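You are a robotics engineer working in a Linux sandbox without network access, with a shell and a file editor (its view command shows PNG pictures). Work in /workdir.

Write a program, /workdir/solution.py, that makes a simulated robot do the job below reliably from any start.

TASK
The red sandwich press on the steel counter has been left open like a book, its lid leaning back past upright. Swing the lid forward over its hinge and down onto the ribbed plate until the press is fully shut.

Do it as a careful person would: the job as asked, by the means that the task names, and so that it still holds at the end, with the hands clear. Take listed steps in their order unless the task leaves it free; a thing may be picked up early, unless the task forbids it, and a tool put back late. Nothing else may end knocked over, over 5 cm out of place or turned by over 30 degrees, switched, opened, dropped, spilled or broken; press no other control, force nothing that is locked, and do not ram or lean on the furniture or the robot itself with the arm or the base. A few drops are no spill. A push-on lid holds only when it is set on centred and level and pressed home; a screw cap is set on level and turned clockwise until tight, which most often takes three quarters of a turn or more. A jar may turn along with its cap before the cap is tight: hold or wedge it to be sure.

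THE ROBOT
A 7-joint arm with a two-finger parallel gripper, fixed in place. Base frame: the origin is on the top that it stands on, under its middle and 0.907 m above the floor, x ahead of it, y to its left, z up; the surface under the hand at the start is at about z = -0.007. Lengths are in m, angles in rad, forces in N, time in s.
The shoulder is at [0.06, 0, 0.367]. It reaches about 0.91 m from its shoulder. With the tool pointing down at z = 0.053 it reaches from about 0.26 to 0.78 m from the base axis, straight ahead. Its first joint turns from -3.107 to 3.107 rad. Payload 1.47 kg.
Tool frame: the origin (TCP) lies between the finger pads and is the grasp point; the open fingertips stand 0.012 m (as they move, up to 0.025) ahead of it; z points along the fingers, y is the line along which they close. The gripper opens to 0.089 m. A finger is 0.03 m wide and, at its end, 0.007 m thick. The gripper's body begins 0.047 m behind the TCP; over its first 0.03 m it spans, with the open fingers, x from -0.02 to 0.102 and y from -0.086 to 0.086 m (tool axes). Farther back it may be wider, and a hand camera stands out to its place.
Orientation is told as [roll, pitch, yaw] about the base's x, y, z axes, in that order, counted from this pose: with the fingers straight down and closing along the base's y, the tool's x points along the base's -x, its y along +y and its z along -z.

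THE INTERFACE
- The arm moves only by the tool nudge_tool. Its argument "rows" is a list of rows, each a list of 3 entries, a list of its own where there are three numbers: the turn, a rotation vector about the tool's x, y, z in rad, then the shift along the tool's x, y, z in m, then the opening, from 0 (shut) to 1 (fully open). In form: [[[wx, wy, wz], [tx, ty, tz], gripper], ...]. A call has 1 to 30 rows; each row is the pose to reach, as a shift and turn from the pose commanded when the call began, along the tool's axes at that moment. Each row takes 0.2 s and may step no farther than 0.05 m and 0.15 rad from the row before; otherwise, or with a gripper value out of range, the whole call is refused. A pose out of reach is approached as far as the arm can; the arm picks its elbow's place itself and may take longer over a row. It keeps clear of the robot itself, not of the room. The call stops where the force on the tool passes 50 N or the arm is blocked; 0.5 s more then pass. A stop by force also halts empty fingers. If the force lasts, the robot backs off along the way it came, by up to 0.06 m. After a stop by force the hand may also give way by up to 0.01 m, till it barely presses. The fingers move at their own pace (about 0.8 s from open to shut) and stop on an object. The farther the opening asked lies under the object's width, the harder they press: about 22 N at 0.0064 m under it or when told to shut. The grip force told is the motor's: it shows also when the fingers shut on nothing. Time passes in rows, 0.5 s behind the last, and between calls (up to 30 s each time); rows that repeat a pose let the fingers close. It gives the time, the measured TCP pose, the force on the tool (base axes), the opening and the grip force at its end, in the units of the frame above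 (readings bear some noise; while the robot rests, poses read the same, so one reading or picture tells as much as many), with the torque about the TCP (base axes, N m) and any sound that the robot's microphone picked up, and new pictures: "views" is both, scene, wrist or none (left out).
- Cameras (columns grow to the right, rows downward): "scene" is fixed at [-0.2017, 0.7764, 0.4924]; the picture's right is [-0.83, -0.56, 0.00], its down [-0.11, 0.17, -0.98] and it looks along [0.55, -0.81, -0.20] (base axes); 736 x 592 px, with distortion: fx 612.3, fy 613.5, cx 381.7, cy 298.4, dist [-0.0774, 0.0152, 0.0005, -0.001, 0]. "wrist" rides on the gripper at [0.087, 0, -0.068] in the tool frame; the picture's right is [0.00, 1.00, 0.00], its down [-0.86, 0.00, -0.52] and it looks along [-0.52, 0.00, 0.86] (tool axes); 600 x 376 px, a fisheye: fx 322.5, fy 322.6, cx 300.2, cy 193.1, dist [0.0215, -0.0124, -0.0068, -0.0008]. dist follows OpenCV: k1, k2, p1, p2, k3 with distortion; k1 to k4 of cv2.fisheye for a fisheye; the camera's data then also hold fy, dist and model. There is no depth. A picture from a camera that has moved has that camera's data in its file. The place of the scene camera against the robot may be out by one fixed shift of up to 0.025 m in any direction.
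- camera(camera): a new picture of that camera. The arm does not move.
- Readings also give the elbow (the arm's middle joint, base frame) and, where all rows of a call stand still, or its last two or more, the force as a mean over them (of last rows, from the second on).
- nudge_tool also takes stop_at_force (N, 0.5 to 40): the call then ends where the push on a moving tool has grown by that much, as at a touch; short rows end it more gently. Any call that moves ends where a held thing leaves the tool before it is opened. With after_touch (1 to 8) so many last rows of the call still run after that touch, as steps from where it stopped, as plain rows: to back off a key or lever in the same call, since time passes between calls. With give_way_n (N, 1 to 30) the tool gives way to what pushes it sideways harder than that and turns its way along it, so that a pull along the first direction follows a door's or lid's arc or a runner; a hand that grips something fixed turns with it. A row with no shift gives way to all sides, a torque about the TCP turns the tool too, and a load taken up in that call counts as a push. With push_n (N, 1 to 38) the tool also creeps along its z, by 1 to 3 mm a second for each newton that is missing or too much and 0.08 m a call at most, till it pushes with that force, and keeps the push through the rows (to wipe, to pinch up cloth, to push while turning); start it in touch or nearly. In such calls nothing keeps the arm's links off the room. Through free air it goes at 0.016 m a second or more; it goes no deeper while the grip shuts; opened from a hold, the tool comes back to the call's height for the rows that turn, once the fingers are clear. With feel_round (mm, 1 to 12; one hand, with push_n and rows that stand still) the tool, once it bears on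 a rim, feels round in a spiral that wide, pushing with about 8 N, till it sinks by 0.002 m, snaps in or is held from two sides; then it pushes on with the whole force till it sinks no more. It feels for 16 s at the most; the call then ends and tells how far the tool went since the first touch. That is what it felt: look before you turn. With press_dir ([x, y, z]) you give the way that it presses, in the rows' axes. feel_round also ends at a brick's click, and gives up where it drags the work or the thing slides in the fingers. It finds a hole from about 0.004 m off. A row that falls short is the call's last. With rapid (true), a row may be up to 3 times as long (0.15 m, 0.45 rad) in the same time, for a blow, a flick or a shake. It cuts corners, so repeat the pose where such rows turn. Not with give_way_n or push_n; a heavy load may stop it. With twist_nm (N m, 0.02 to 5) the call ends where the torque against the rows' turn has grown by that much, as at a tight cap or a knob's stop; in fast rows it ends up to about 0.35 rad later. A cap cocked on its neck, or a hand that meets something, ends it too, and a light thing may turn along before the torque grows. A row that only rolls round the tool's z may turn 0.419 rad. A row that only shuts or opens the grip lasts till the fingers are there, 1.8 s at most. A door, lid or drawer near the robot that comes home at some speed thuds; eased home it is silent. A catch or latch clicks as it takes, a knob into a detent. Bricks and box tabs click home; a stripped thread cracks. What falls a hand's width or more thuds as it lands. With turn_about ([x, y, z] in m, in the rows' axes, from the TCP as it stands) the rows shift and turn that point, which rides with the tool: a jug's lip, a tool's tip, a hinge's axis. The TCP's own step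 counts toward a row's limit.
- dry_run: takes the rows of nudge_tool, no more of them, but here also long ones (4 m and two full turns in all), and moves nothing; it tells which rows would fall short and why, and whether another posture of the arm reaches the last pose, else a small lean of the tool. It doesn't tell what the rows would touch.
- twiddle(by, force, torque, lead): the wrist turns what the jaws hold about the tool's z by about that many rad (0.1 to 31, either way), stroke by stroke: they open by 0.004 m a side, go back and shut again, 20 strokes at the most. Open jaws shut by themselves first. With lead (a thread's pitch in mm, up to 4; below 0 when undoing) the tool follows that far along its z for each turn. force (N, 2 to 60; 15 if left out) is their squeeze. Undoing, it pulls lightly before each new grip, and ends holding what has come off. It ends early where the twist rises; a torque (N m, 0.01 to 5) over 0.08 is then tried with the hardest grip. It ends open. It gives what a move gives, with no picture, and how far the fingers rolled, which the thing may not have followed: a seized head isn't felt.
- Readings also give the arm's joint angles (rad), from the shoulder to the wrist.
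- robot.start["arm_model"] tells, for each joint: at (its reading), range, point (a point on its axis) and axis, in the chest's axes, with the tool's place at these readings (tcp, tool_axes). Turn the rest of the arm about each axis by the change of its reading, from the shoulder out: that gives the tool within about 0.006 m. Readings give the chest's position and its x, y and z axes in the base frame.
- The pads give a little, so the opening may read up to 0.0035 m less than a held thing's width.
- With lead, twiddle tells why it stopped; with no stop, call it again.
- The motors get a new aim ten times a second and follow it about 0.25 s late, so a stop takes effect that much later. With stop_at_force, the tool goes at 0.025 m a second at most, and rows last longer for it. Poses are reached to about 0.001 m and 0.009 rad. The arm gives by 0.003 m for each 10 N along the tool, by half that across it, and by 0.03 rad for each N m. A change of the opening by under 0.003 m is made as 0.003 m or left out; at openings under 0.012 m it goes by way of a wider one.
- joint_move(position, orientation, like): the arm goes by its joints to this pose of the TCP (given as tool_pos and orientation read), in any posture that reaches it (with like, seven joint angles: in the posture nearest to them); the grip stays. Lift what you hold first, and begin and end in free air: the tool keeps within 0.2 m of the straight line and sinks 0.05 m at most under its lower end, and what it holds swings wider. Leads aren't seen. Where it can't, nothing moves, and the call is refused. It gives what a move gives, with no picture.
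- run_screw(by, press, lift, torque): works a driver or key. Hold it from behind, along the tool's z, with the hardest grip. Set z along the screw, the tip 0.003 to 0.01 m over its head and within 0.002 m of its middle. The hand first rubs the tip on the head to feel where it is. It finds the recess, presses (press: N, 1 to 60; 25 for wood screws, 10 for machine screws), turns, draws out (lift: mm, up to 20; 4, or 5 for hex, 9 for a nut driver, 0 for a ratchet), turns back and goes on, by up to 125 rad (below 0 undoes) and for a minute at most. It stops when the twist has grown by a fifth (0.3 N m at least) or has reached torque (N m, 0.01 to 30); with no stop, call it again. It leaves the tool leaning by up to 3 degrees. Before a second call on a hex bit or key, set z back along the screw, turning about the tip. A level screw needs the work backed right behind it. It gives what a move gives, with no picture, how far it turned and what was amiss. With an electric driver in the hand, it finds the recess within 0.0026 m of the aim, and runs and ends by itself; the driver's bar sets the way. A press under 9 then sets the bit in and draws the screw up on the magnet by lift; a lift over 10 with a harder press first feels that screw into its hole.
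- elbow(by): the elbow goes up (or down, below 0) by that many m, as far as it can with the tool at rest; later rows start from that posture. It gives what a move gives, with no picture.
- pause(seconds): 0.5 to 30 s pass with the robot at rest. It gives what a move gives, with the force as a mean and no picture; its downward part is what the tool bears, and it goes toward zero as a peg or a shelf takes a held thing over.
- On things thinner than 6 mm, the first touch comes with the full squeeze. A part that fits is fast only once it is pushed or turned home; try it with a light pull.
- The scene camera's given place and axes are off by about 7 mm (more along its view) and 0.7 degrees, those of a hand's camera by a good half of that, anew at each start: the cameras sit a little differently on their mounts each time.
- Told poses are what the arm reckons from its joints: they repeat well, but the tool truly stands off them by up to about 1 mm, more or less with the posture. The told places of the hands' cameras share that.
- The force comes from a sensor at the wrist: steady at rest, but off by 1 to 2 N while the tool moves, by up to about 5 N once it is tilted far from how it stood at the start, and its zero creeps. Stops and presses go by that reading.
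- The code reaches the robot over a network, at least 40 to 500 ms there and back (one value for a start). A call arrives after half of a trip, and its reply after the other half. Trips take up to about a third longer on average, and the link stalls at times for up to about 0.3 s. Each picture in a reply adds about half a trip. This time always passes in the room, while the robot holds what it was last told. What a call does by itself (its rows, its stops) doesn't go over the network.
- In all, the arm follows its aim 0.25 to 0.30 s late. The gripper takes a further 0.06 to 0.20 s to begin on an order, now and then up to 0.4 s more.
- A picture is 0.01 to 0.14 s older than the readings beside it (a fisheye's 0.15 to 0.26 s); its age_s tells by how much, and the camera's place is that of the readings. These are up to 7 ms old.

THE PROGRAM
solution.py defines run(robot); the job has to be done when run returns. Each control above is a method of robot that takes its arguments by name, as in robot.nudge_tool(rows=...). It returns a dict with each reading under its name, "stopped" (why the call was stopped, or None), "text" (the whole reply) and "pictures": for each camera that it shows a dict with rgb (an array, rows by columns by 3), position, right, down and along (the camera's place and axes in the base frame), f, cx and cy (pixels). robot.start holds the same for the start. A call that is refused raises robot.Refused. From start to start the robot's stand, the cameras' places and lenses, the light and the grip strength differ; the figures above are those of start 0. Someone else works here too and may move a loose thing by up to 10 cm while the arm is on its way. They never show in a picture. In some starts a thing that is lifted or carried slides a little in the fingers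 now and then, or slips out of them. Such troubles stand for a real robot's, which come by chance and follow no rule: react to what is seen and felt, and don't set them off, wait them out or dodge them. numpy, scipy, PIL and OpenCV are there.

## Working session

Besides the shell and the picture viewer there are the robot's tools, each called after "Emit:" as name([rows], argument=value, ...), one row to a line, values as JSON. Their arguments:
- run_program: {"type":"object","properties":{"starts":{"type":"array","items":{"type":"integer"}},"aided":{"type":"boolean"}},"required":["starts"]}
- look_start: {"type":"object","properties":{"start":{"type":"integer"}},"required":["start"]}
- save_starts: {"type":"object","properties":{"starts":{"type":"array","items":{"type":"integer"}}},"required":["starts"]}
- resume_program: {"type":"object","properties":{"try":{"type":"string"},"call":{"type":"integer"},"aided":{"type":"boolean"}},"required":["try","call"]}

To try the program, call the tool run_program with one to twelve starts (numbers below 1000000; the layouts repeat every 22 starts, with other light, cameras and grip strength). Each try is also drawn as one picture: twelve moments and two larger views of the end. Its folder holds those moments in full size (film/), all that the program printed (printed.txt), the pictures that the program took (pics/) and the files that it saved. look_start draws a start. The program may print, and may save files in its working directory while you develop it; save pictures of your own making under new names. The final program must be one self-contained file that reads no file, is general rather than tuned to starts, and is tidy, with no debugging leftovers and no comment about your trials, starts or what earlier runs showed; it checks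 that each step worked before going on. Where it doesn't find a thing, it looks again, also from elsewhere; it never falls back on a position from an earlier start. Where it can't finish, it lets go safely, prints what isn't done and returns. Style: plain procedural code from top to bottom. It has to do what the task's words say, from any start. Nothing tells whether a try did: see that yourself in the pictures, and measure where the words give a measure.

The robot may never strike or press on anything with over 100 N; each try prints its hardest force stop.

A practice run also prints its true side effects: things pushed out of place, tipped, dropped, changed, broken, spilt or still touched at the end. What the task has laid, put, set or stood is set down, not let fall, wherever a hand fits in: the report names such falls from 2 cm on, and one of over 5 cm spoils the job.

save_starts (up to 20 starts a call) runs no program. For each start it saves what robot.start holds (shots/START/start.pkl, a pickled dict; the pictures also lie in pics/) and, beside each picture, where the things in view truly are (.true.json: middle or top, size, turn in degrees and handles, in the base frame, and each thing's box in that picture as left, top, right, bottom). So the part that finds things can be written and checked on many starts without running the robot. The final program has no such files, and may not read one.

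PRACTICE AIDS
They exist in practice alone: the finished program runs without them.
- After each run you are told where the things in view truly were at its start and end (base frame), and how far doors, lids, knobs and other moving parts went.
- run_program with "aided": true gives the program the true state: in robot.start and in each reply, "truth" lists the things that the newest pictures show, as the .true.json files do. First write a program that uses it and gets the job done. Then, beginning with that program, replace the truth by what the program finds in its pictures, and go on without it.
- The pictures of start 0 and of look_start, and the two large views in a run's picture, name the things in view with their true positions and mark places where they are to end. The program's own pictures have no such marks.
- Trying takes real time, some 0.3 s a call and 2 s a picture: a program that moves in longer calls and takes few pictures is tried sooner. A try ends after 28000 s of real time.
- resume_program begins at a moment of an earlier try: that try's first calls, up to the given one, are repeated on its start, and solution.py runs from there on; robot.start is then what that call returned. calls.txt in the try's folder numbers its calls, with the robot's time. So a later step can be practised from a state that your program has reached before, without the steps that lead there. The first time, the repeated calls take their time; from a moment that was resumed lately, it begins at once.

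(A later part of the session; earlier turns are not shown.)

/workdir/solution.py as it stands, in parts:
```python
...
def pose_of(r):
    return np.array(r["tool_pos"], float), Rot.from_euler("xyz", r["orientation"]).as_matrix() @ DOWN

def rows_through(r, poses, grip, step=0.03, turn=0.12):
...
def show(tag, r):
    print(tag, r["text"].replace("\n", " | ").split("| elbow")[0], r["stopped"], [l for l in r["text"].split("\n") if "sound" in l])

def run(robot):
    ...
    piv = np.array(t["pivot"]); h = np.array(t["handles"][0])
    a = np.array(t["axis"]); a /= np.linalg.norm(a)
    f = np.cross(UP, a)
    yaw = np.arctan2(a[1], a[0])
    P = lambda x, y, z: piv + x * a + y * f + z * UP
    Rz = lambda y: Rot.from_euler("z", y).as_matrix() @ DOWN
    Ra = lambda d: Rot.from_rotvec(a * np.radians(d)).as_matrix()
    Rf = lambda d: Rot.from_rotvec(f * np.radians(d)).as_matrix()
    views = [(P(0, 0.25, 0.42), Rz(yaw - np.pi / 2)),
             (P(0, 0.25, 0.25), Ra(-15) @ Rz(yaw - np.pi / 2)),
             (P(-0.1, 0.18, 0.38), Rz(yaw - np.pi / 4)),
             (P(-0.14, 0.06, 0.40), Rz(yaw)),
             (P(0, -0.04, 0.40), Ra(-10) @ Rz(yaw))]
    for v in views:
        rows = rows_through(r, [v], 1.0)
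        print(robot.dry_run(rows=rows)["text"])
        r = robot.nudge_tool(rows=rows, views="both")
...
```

View /workdir/runs/002_start2/film.png

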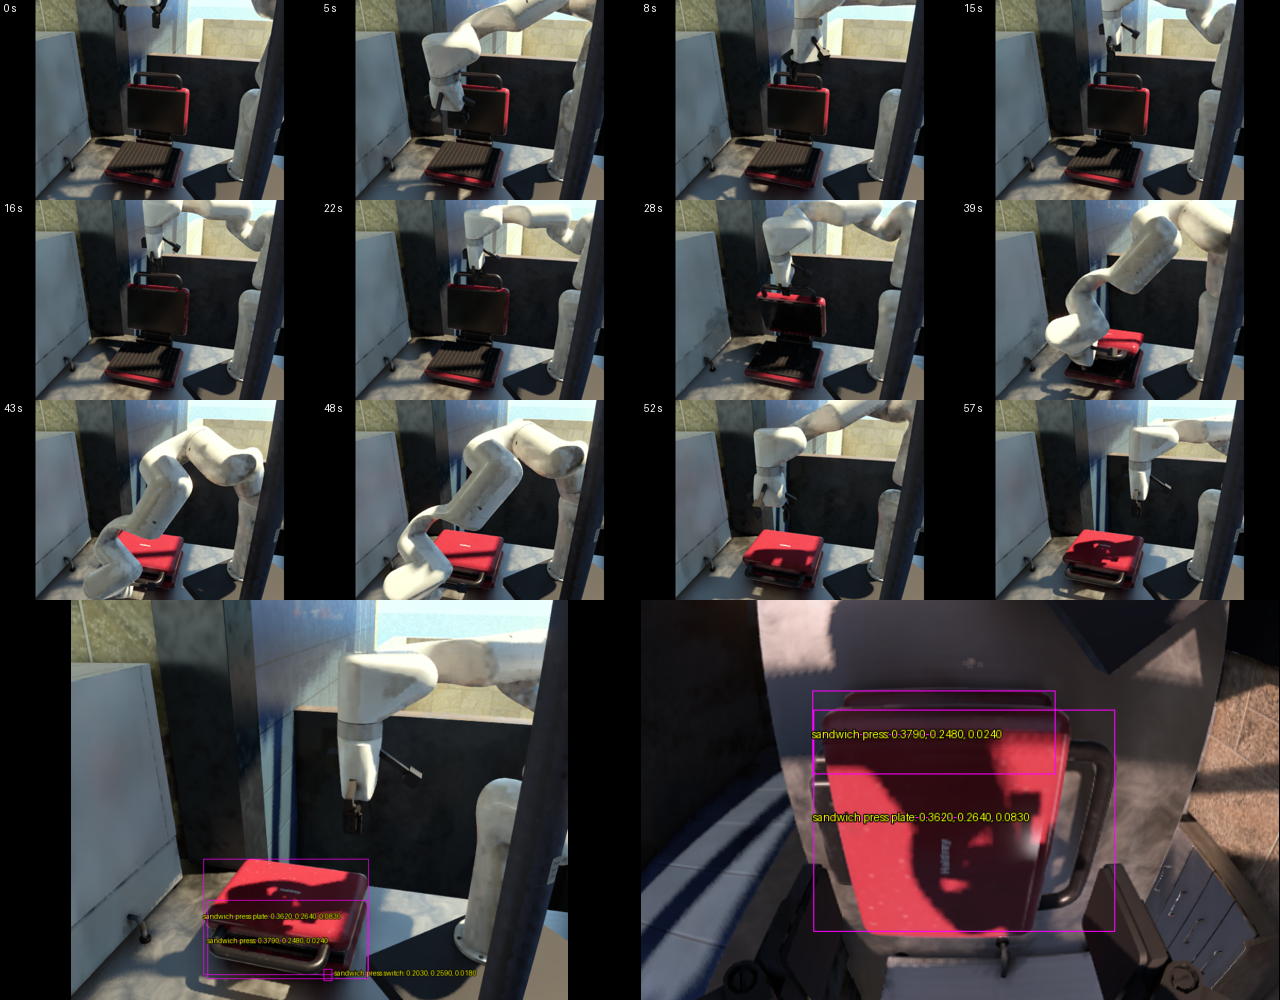

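```bash
cd /workdir && cat runs/002_start2/printed.txt | cut -c1-330; ls runs/002_start2 runs/002_start2/*/
```

```text
[{'name': 'sandwich press plate', 'centre': [0.501, 0.137, 0.196], 'handles': [[0.516, 0.123, 0.356]], 'moves': 'turns', 'axis': [0.67, 0.74, 0.0], 'pivot': [0.467, 0.168, 0.062], 'now': 100.0, 'shut_open': [0.0, 100.0]}]
every row is in reach
view time: 2.6 | tool_pos: [0.2819, 0.3359, 0.4819] | orientation: [0.0, 0.002, -0.735] | wrist_force: [0.1, -0.3, 0.2] | moment: [0.06, 0.01, 0.0] | gripper_width: 0.0887 | grasp_force: 0.0 | joint angles: [0.803, -0.243, 0.155, 1.848, 0.04, 1.534, -1.456]  None []
every row is in reach
view time: 5.5 | tool_pos: [0.2818, 0.3357, 0.3115] | orientation: [-0.004, -0.265, -0.738] | wrist_force: [-0.1, -0.3, 0.0] | moment: [0.02, 0.0, 0.01] | gripper_width: 0.0887 | grasp_force: 0.0 | joint angles: [0.808, -0.157, 0.298, 2.253, -0.23, 1.124, -1.192]  None []
every row is in reach
view time: 8.5 | tool_pos: [0.2662, 0.213, 0.4424] | orientation: [0.007, -0.002, 0.056] | wrist_force: [-0.1, -0.3, -0.2] | moment: [0.04, -0.02, 0.0] | gripper_width: 0.0887 | grasp_force: 0.1 | joint angles: [0.925, -0.625, -0.087, 2.264, -0.047, 1.496, -2.34]  None []
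every row is in reach
view time: 11.8 | tool_pos: [0.3283, 0.1049, 0.4621] | orientation: [-0.003, 0.005, 0.832] | wrist_force: [-0.3, 0.0, 0.2] | moment: [0.0, -0.05, -0.01] | gripper_width: 0.0887 | grasp_force: 0.0 | joint angles: [1.393, -0.855, -0.59, 2.18, -0.442, 1.714, -3.061]  None []
every row is in reach
view time: 14.6 | tool_pos: [0.4971, 0.1416, 0.4624] | orientation: [-0.169, 0.002, 0.833] | wrist_force: [-0.1, 0.0, 0.0] | moment: [-0.01, -0.01, 0.0] | gripper_width: 0.0887 | grasp_force: 0.0 | joint angles: [2.068, -0.705, -1.155, 1.752, -0.81, 1.709, -3.063]  None []
pre time: 16.2 | tool_pos: [0.5091, 0.1291, 0.4053] | orientation: [-0.18, -0.003, 0.833] | wrist_force: [-0.1, 0.3, 0.5] | moment: [-0.03, 0.01, 0.0] | gripper_width: 0.062 | grasp_force: 0.0 | joint angles: [2.059, -0.831, -1.196, 1.894, -0.935, 1.635, -3.005]  None []
at time: 19.5 | tool_pos: [0.5165, 0.1222, 0.3558] | orientation: [-0.178, -0.002, 0.841] | wrist_force: [-0.2, 0.0, 0.1] | moment: [-0.02, -0.01, 0.0] | gripper_width: 0.062 | grasp_force: 0.0 | joint angles: [2.044, -0.869, -1.272, 1.991, -0.998, 1.536, -2.993]  None []
grip time: 22.1 | tool_pos: [0.5161, 0.1224, 0.3557] | orientation: [-0.178, -0.003, 0.834] | wrist_force: [-2.0, 0.9, 0.0] | mean force: [-1.2, 0.51, 0.15] | moment: [0.02, 0.0, -0.19] | gripper_width: 0.0215 | grasp_force: 27.7 | joint angles: [2.044, -0.869, -1.272, 1.991, -0.997, 1.536, -2.988]  None []
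swing 10 time: 24.3 | tool_pos: [0.4781, 0.1568, 0.3637] | orientation: [-0.25, -0.002, 0.833] | wrist_force: [0.0, -2.5, 0.2] | moment: [-0.08, -0.33, -0.25] | gripper_width: 0.0215 | grasp_force: 27.8 | joint angles: [2.047, -0.817, -1.182, 2.079, -0.984, 1.546, -2.859]  None []
   radial 0.2924083066416144 tang(open+) 1.6652281365530792 axial -1.8532460233007597 r 0.30211180049776276
swing 20 time: 26.2 | tool_pos: [0.4377, 0.1938, 0.361] | orientation: [-0.314, -0.002, 0.834] | wrist_force: [1.5, -0.3, -1.1] | moment: [-0.03, -0.33, -0.26] | gripper_width: 0.0215 | grasp_force: 28.0 | joint angles: [2.091, -0.761, -1.117, 2.152, -0.969, 1.548, -2.723]  None []
   radial -1.2621628921724 tang(open+) 1.1598433497527232 axial 0.7843738574294566 r 0.3015379412279655
swing 30 time: 28.2 | tool_pos: [0.4006, 0.2276, 0.3507] | orientation: [-0.38, -0.002, 0.836] | wrist_force: [2.0, 1.4, -0.4] | moment: [-0.02, -0.35, -0.26] | gripper_width: 0.0215 | grasp_force: 28.3 | joint angles: [2.152, -0.672, -1.091, 2.204, -0.939, 1.524, -2.602]  None []
   radial -0.5455144568581011 tang(open+) 0.4006315923440826 axial 2.380168946682489 r 0.3021734766653089
swing 40 time: 30.1 | tool_pos: [0.3635, 0.2614, 0.3299] | orientation: [-0.457, -0.005, 0.838] | wrist_force: [3.9, 4.2, -1.6] | moment: [0.0, -0.36, -0.11] | gripper_width: 0.0215 | grasp_force: 27.6 | joint angles: [2.265, -0.56, -1.114, 2.244, -0.915, 1.485, -2.471]  None []
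   radial -1.4569690230058512 tang(open+) -0.6746171273916942 axial 5.731038107731701 r 0.3020036754743227
swing 50 time: 32.0 | tool_pos: [0.3313, 0.2899, 0.3031] | orientation: [-0.522, 0.007, 0.834] | wrist_force: [4.3, 5.7, -1.3] | moment: [-0.09, -0.25, -0.07] | gripper_width: 0.0215 | grasp_force: 27.9 | joint angles: [2.431, -0.403, -1.218, 2.251, -0.85, 1.419, -2.386]  None []
   radial -0.6685083566141227 tang(open+) -1.2932361185882792 axial 7.111455956438969 r 0.3023298033605023
swing 60 time: 34.2 | tool_pos: [0.3011, 0.3155, 0.2669] | orientation: [-0.595, 0.005, 0.839] | wrist_force: [1.5, 4.4, -1.6] | moment: [-0.21, -0.13, 0.06] | gripper_width: 0.0215 | grasp_force: 27.9 | joint angles: [2.773, -0.14, -1.531, 2.264, -0.714, 1.264, -2.365]  None []
   radial 0.23935958575211397 tang(open+) -2.424495403150077 axial 4.268476381234885 r 0.30209778218318656
swing 70 time: 36.7 | tool_pos: [0.2771, 0.337, 0.2239] | orientation: [-0.66, 0.004, 0.84] | wrist_force: [-3.1, 0.1, -1.5] | moment: [-0.33, -0.08, 0.09] | gripper_width: 0.0215 | grasp_force: 28.0 | joint angles: [2.238, 0.239, -0.974, 2.262, -0.457, 1.079, -2.447]  None []
   radial 1.2035655458642869 tang(open+) -2.535664667306798 axial -2.006514478200769 r 0.30138782324440383
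swing 80 time: 38.7 | tool_pos: [0.2595, 0.3527, 0.1779] | orientation: [-0.737, 0.009, 0.834] | wrist_force: [-6.7, -3.6, -2.2] | moment: [-0.3, -0.07, 0.09] | gripper_width: 0.0215 | grasp_force: 27.8 | joint angles: [2.197, 0.471, -0.873, 2.203, -0.33, 1.025, -2.436]  None []
   radial 1.5626060441768634 tang(open+) -3.0123475263379085 axial -7.165550705227208 r 0.3010035714073838
swing 90 time: 40.6 | tool_pos: [0.2492, 0.3648, 0.1279] | orientation: [-0.805, 0.002, 0.834] | wrist_force: [-4.1, -2.5, -3.0] | moment: [-0.49, 0.14, 0.06] | gripper_width: 0.0215 | grasp_force: 27.6 | joint angles: [2.051, 0.616, -0.672, 2.126, -0.347, 1.007, -2.328]  None []
   radial 0.6756886650203627 tang(open+) -3.2253486751887306 axial -4.60506592925059 r 0.3008486164169615
swing 100 time: 42.8 | tool_pos: [0.2444, 0.3696, 0.0768] | orientation: [-0.871, 0.002, 0.833] | wrist_force: [-4.2, -3.9, -3.0] | moment: [-0.38, 0.04, 0.16] | gripper_width: 0.0215 | grasp_force: 28.0 | joint angles: [1.909, 0.757, -0.494, 2.026, -0.412, 1.018, -2.206]  None []
   radial 0.3468064130127989 tang(open+) -3.02077074818938 axial -5.710001260980719 r 0.3006864812391804
open time: 46.3 | tool_pos: [0.2443, 0.3697, 0.0745] | orientation: [-0.878, 0.001, 0.832] | wrist_force: [-0.3, -0.1, 0.5] | mean force: [-0.42, -0.2, 0.24] | moment: [-0.04, 0.1, 0.05] | gripper_width: 0.044 | grasp_force: 0.0 | joint angles: [1.908, 0.766, -0.489, 2.019, -0.414, 1.021, -2.203]  None []
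back time: 48.2 | tool_pos: [0.2007, 0.4141, 0.1312] | orientation: [-0.864, -0.012, 0.832] | wrist_force: [-0.5, -0.5, -0.1] | moment: [-0.06, 0.02, 0.08] | gripper_width: 0.044 | grasp_force: 0.1 | joint angles: [1.951, 0.689, -0.452, 1.888, -0.387, 1.227, -2.215]  None []
view time: 52.5 | tool_pos: [0.2822, 0.3354, 0.3121] | orientation: [0.0, 0.002, -0.736] | wrist_force: [-0.2, -0.2, 0.1] | moment: [0.04, -0.05, 0.0] | gripper_width: 0.0887 | grasp_force: 0.1 | joint angles: [1.747, -0.276, -0.714, 2.3, -0.204, 1.061, -1.251]  None []
view time: 56.5 | tool_pos: [0.2609, 0.1643, 0.3112] | orientation: [0.005, -0.003, 0.84] | wrist_force: [-0.4, 0.0, -0.2] | moment: [0.0, -0.05, 0.0] | gripper_width: 0.0887 | grasp_force: 0.1 | joint angles: [1.672, -1.1, -0.763, 2.665, -0.665, 1.457, -2.634]  None []
time: 56.5
tool_pos: [0.2609, 0.1643, 0.3112]
orientation: [0.005, -0.003, 0.84]
wrist_force: [-0.4, 0.0, -0.2]
moment: [0.0, -0.05, 0.0]
gripper_width: 0.0887
grasp_force: 0.1
joint angles: [1.672, -1.1, -0.763, 2.665, -0.665, 1.457, -2.634]
elbow: [0.1211, -0.2389, 0.534]
joints allow a turn about the tool's z of: [6.283, -1.047]
chest position: [0.0, 0.0, 0.3671]
chest axes: [[1.0, 0.0, 0.0], [0.0, 1.0, 0.0], [0.0, 0.0, 1.0]]
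runs/002_start2:
calls.txt
film
film.png
pics
printed.txt
solution.py

runs/002_start2/film/:
00_0s.png
01_5s.png
02_8s.png
03_15s.png
04_16s.png
05_22s.png
06_28s.png
07_39s.png
08_43s.png
09_48s.png
10_52s.png
11_57s.png

runs/002_start2/pics/:
000_scene.json
000_scene.png
000_wrist.json
000_wrist.png
002_scene.json
002_scene.png
002_wrist.json
002_wrist.png
004_scene.json
004_scene.png
004_wrist.json
004_wrist.png
006_scene.json
006_scene.png
006_wrist.json
006_wrist.png
008_scene.json
008_scene.png
008_wrist.json
008_wrist.png
010_scene.json
010_scene.png
010_wrist.json
010_wrist.png
011_scene.json
011_scene.png
011_wrist.json
011_wrist.png
012_scene.json
012_scene.png
012_wrist.json
012_wrist.png
013_scene.json
013_scene.png
013_wrist.json
013_wrist.png
019_scene.json
019_scene.png
019_wrist.json
019_wrist.png
025_scene.json
025_scene.png
025_wrist.json
025_wrist.png
026_scene.json
026_scene.png
026_wrist.json
026_wrist.png
027_scene.json
027_scene.png
027_wrist.json
027_wrist.png
028_scene.json
028_scene.png
028_wrist.json
028_wrist.png
029_scene.json
029_scene.png
029_wrist.json
029_wrist.png
```

```bash
cd /workdir && cat > mont.py <<'EOF'
import sys, numpy as np
from PIL import Image, ImageDraw
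def mont(files, out, cols=3, scale=1.0, gamma=0.6, labels=None):
    ims=[Image.open(f).convert('RGB') if isinstance(f,str) else Image.fromarray(f) for f in files]
    w=int(max(i.width for i in ims)*scale); h=int(max(i.height for i in ims)*scale)
    M=Image.new('RGB',(w*cols,h*((len(ims)+cols-1)//cols)))
    for k,im in enumerate(ims):
        im=im.resize((int(im.width*scale),int(im.height*scale)),Image.LANCZOS)
        im=Image.fromarray(((np.asarray(im)/255.)**gamma*255).astype('uint8'))
        if labels: ImageDraw.Draw(im).text((4,4),str(labels[k]),fill=(255,255,0))
        M.paste(im,((k%cols)*w,(k//cols)*h))
    M.save(out)
if __name__=='__main__':
    mont(sys.argv[3:],'v.png',int(sys.argv[1]),float(sys.argv[2]))
EOF
python3 mont.py 3 1.05 runs/002_start2/pics/0{02,04,06,08,10,12,13,28,29}_wrist.png
```

```text
(no output)
```

View /workdir/v.png

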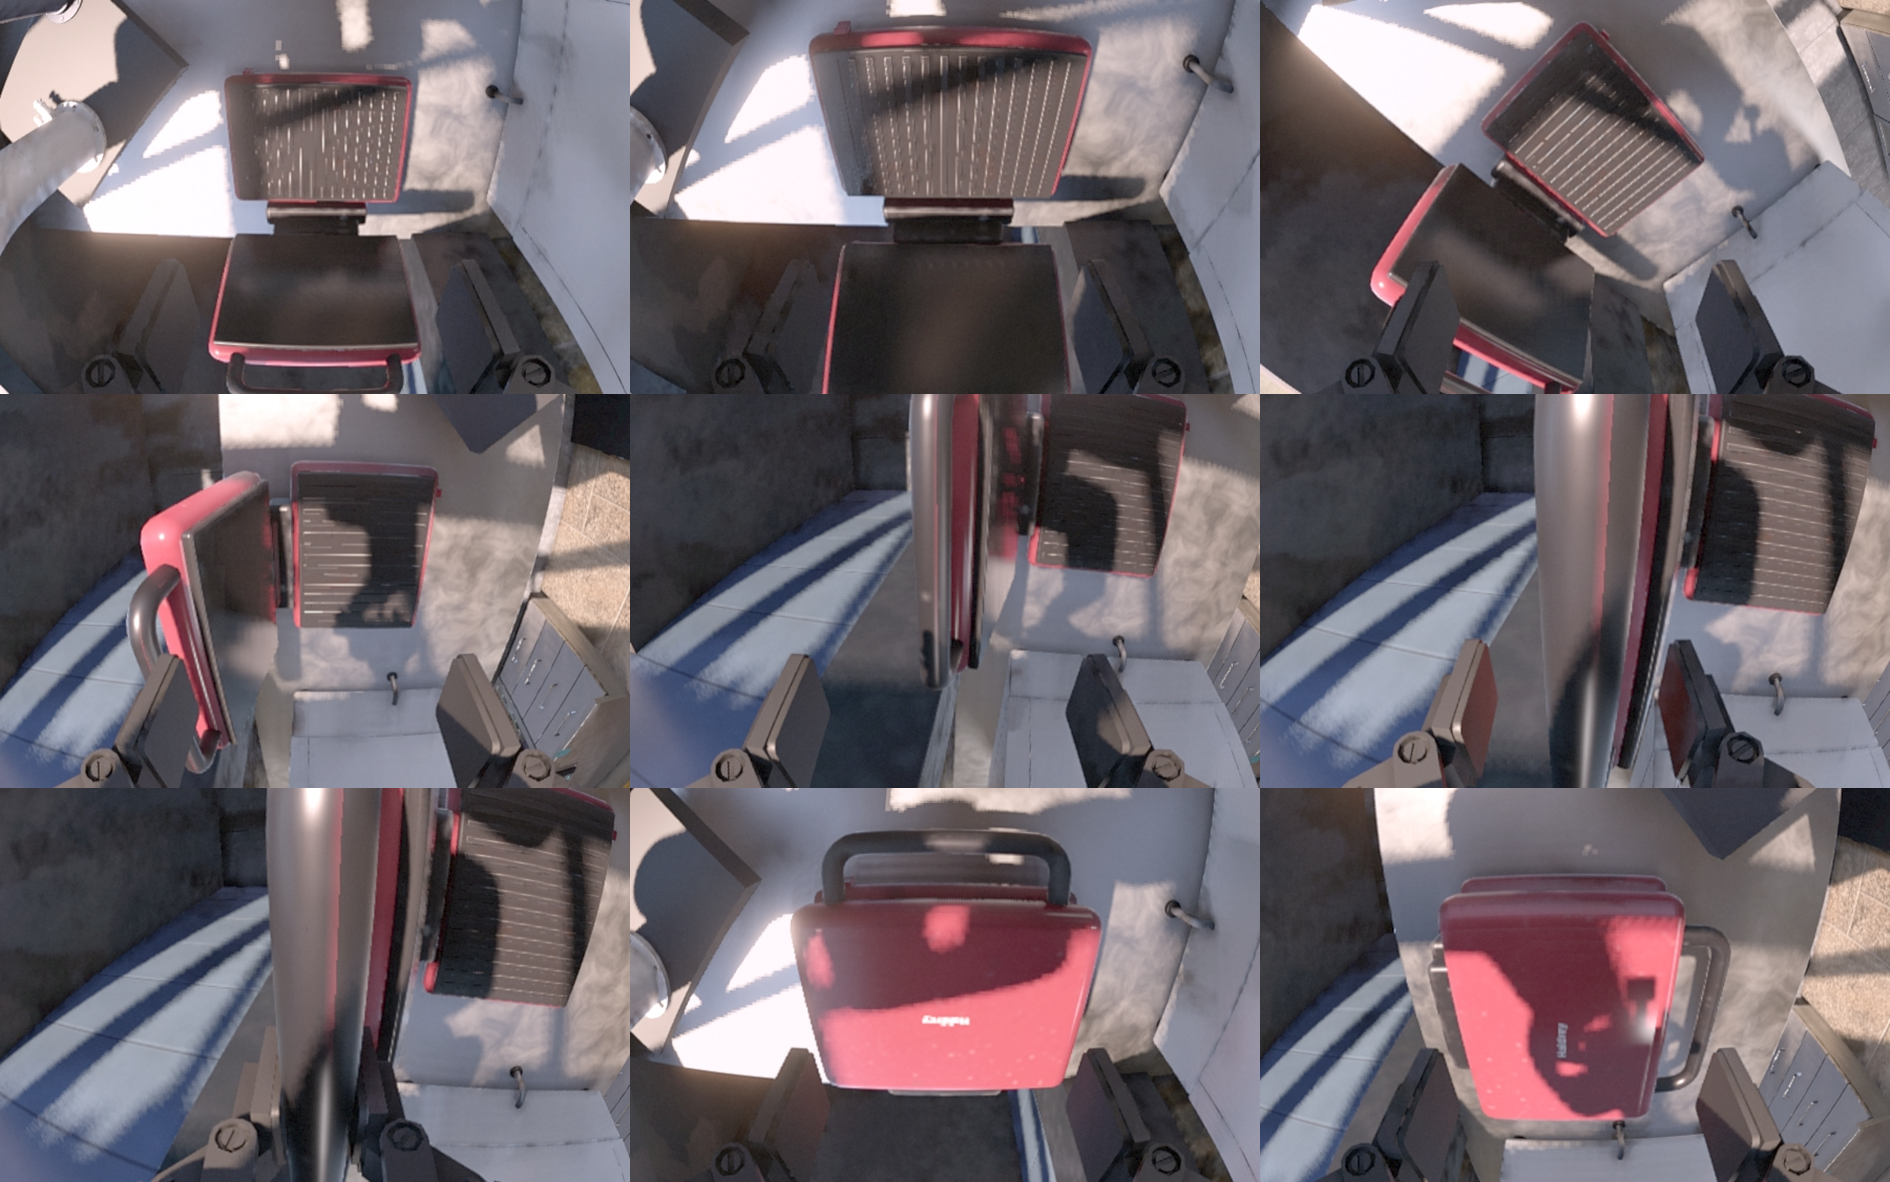

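```bash
cd /workdir && cat > dev.py <<'EOF'
import numpy as np, json, cv2, pickle, glob, re
from PIL import Image
UP=np.array([0,0,1.])
def load(stem):
    d=json.load(open(stem+'.json'))
    for k in ('position','right','down','along','dist'): d[k]=np.array(d[k],float)
    d['rgb']=np.asarray(Image.open(stem+'.png').convert('RGB'))
    return d
def project(pic,P):
    q=(np.asarray(P,float)-pic['position'])@np.array([pic['right'],pic['down'],pic['along']]).T
    k=pic['dist']
    if pic['model']=='fisheye':
        r=np.hypot(q[...,0],q[...,1])+1e-12; t=np.arctan2(r,q[...,2]); t2=t*t
        s=t*(1+t2*(k[0]+t2*(k[1]+t2*(k[2]+t2*k[3]))))/r
        x,y=q[...,0]*s,q[...,1]*s
    else:
        u,v=q[...,0]/q[...,2],q[...,1]/q[...,2]; r2=u*u+v*v
        s=1+r2*(k[0]+r2*(k[1]+r2*k[4]))
        x=u*s+2*k[2]*u*v+k[3]*(r2+2*u*u); y=v*s+k[2]*(r2+2*v*v)+2*k[3]*u*v
    return np.stack([pic['f']*x+pic['cx'],pic['fy']*y+pic['cy']],-1)
def ray(pic,uv):
    K=np.array([[pic['f'],0,pic['cx']],[0,pic['fy'],pic['cy']],[0,0,1]])
    uv=np.array(uv,float).reshape(-1,1,2)
    n=(cv2.fisheye.undistortPoints(uv,K,pic['dist']) if pic['model']=='fisheye' else cv2.undistortPoints(uv,K,pic['dist'])).reshape(-1,2)
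    d=np.c_[n,np.ones(len(n))]@np.array([pic['right'],pic['down'],pic['along']])
    return d/np.linalg.norm(d,axis=1)[:,None]
def frame(pose):
    c,s=np.cos(pose[3]),np.sin(pose[3])
    return np.array(pose[:3]),np.array([[c,-s,0],[s,c,0],[0,0,1]])
def truth_pose(t):
    piv=np.array(t['pivot']); a=np.array(t['axis'])
    return np.array([*piv,np.arctan2(a[1],a[0]),np.radians(t['now'])])
def truth(i):
    for n in ('scene','wrist'):
        for t in json.load(open(f'/workdir/shots/{i}/pics/000_{n}.true.json'))['things']:
            if t['name'].endswith('plate'): return truth_pose(t)
def ortho(pic,o,u,v,ur,vr,res=0.001,grid=0.05,gamma=0.6):
    U,V=np.meshgrid(np.arange(ur[0],ur[1],res),np.arange(vr[1],vr[0],-res))
    uv=project(pic,o+U[...,None]*u+V[...,None]*v).astype('float32')
    im=cv2.remap(pic['rgb'],uv[...,0],uv[...,1],cv2.INTER_CUBIC)
    im=((im/255.)**gamma*255).astype('uint8'); ov=im.copy()
    for x in np.arange(np.ceil(ur[0]/grid)*grid,ur[1],grid):
        c=int(round((x-ur[0])/res)); cv2.line(ov,(c,0),(c,im.shape[0]),(0,255,0),1)
    for y in np.arange(np.ceil(vr[0]/grid)*grid,vr[1],grid):
        c=int(round((vr[1]-y)/res)); cv2.line(ov,(0,c),(im.shape[1],c),(0,255,0),1)
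    im=cv2.addWeighted(im,.75,ov,.25,0)
    for x in np.arange(np.ceil(ur[0]/grid)*grid,ur[1],grid):
        cv2.putText(im,f'{x*1000:.0f}',(int(round((x-ur[0])/res))+1,12),0,.35,(255,255,0))
    for y in np.arange(np.ceil(vr[0]/grid)*grid,vr[1],grid):
        cv2.putText(im,f'{y*1000:.0f}',(1,int(round((vr[1]-y)/res))-2),0,.35,(255,255,0))
    return im
EOF
python3 -c "
from dev import *; from mont import mont
o,R=frame(truth(2))
ims=[ortho(load(f'runs/002_start2/pics/{n}'),o-0.072*UP,R[:,0],R[:,1],(-.55,.4),(-.3,.6),0.0015) for n in ('002_wrist','008_wrist','029_wrist','028_wrist','010_wrist','029_scene')]
mont(ims,'v.png',3,1,1)
"
```

```text
(no output)
```

View /workdir/v.png

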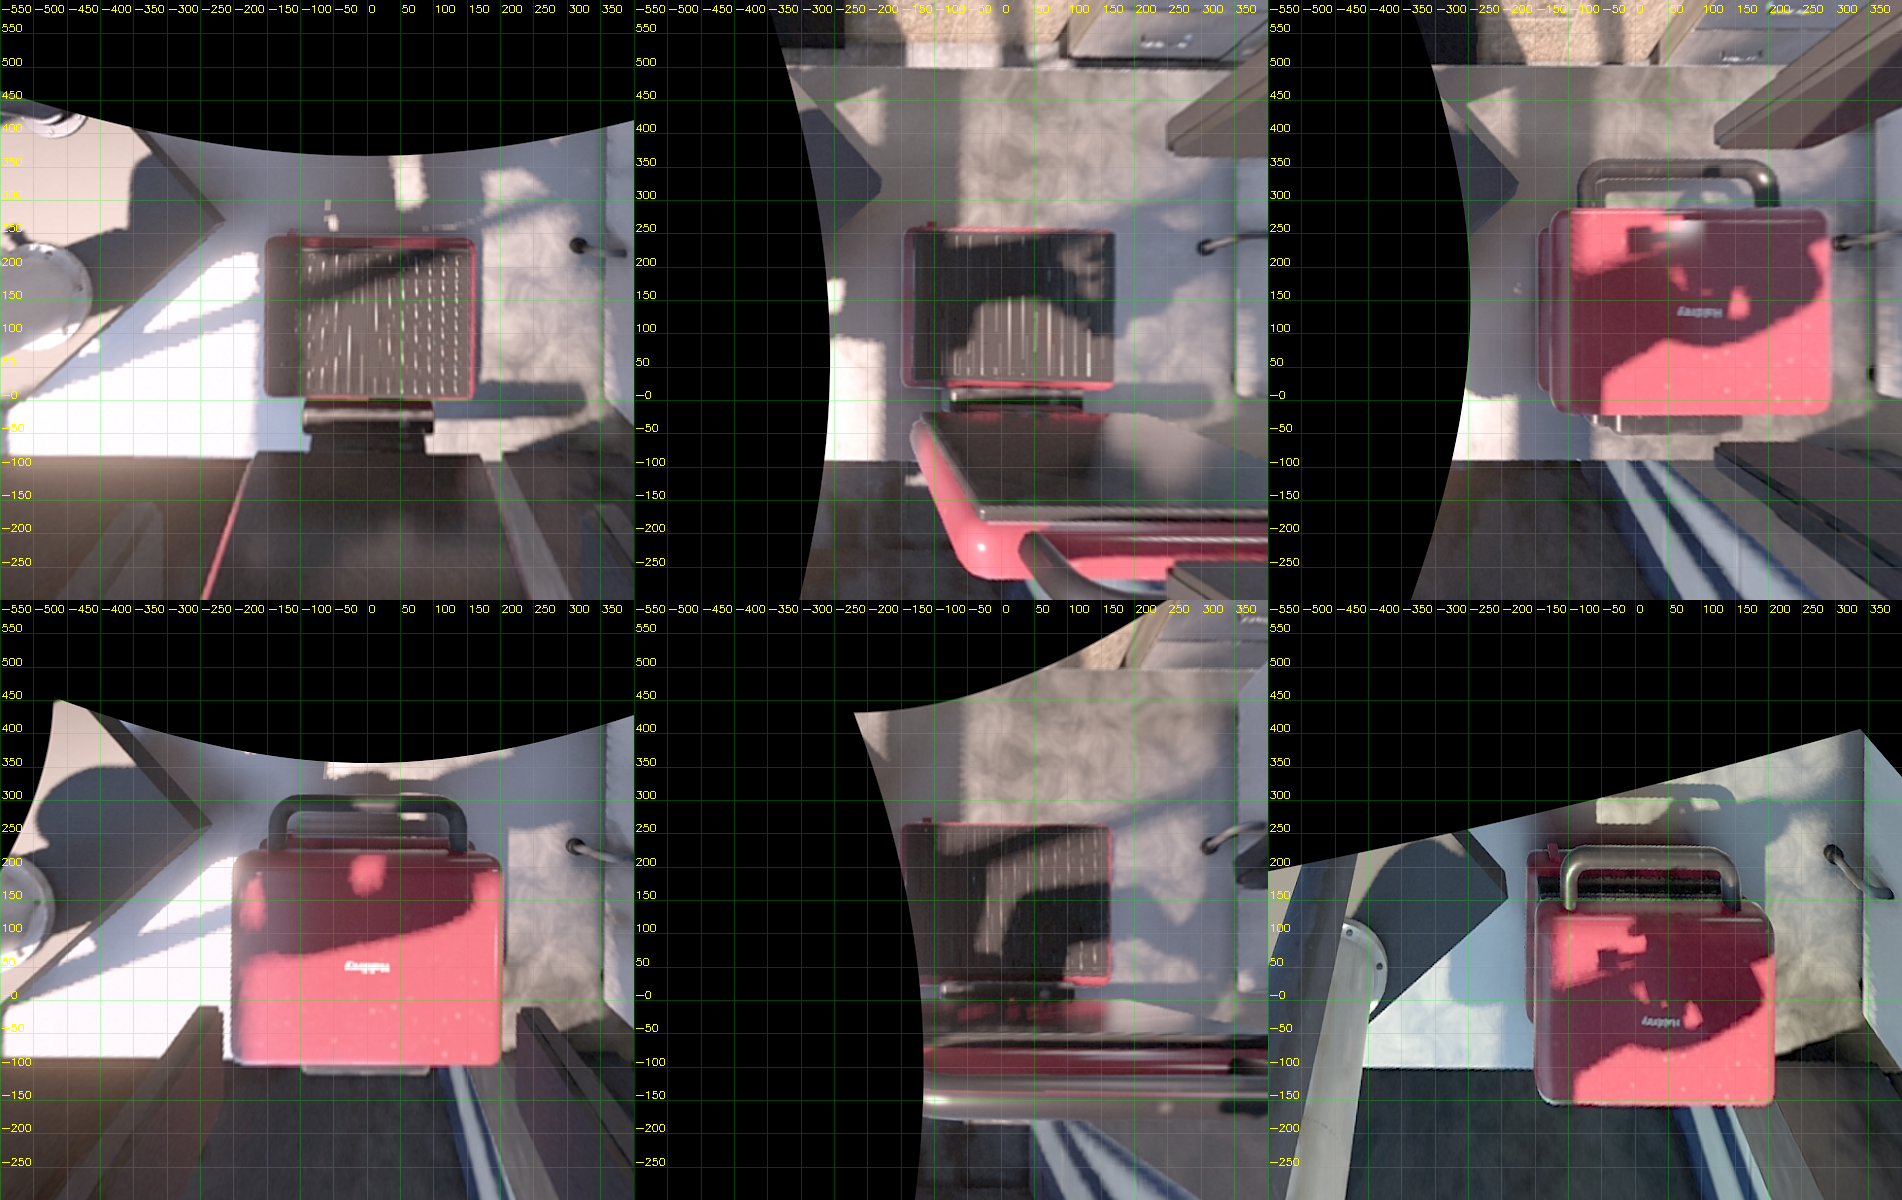

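```bash
cd /workdir && python3 - <<'EOF'
s=open('solution.py').read()
i=s.index('    views = [')
s=s[:i]+'''    views = [(P(-0.07, 0.07, 0.42), Rz(yaw)),
             (P(0, 0.16, 0.44), Rz(yaw - np.pi / 2)),
             (P(0.04, 0.07, 0.42), Rz(yaw - np.pi))]
    for v in views:
        r = robot.nudge_tool(rows=rows_through(r, [v], 1.0), views="wrist")
        show("view", r)
    G = Rz(yaw - np.pi)
    r = robot.nudge_tool(rows=rows_through(r, [(h + 0.07 * (Ra(-10) @ UP), Ra(-10) @ G)], 0.8), views="wrist")
    show("pre", r)
    r = robot.nudge_tool(rows=rows_through(r, [(piv + Ra(-2) @ (h - piv), Ra(-10) @ G)], 0.8), stop_at_force=6)
    r = robot.nudge_tool(rows=[[[0, 0, 0], [0, 0, 0], 0.0]] * 3)
    show("grip", r)
    for d in range(17, 93, 15):
        poses = [(piv + Ra(-e) @ (h - piv), Ra(-10 - 0.4 * e) @ G) for e in np.linspace(d - 12, d, 5)]
        r = robot.nudge_tool(rows=rows_through(r, poses, 0.0))
        show(f"swing {d}", r)
        F = np.array(r["wrist_force"]); q = np.array(r["tool_pos"]) - piv; u = q / np.linalg.norm(q)
        print("   radial %.1f tang(open+) %.1f axial %.1f r %.4f a %.4f" % (F @ u, F @ np.cross(a, u), F @ a, np.linalg.norm(q), q @ a))
    poses = [(piv + Ra(-e) @ (h - piv), Ra(-10 - 0.4 * 92) @ G) for e in np.linspace(92.5, 103, 22)]
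    r = robot.nudge_tool(rows=rows_through(r, poses, 0.0), stop_at_force=8)
    print(r["text"])
    r = robot.nudge_tool(rows=[[[0, 0, 0], [0, 0, 0], 0.5]] * 3)
    show("open", r)
    p, R = pose_of(r)
    r = robot.nudge_tool(rows=rows_through(r, [(p - 0.08 * R[:, 2], R), (P(0.04, 0.17, 0.33), G)], 0.5), views="both")
    show("back", r)
'''
open('solution.py','w').write(s)
EOF
```

```text
(no output)
```

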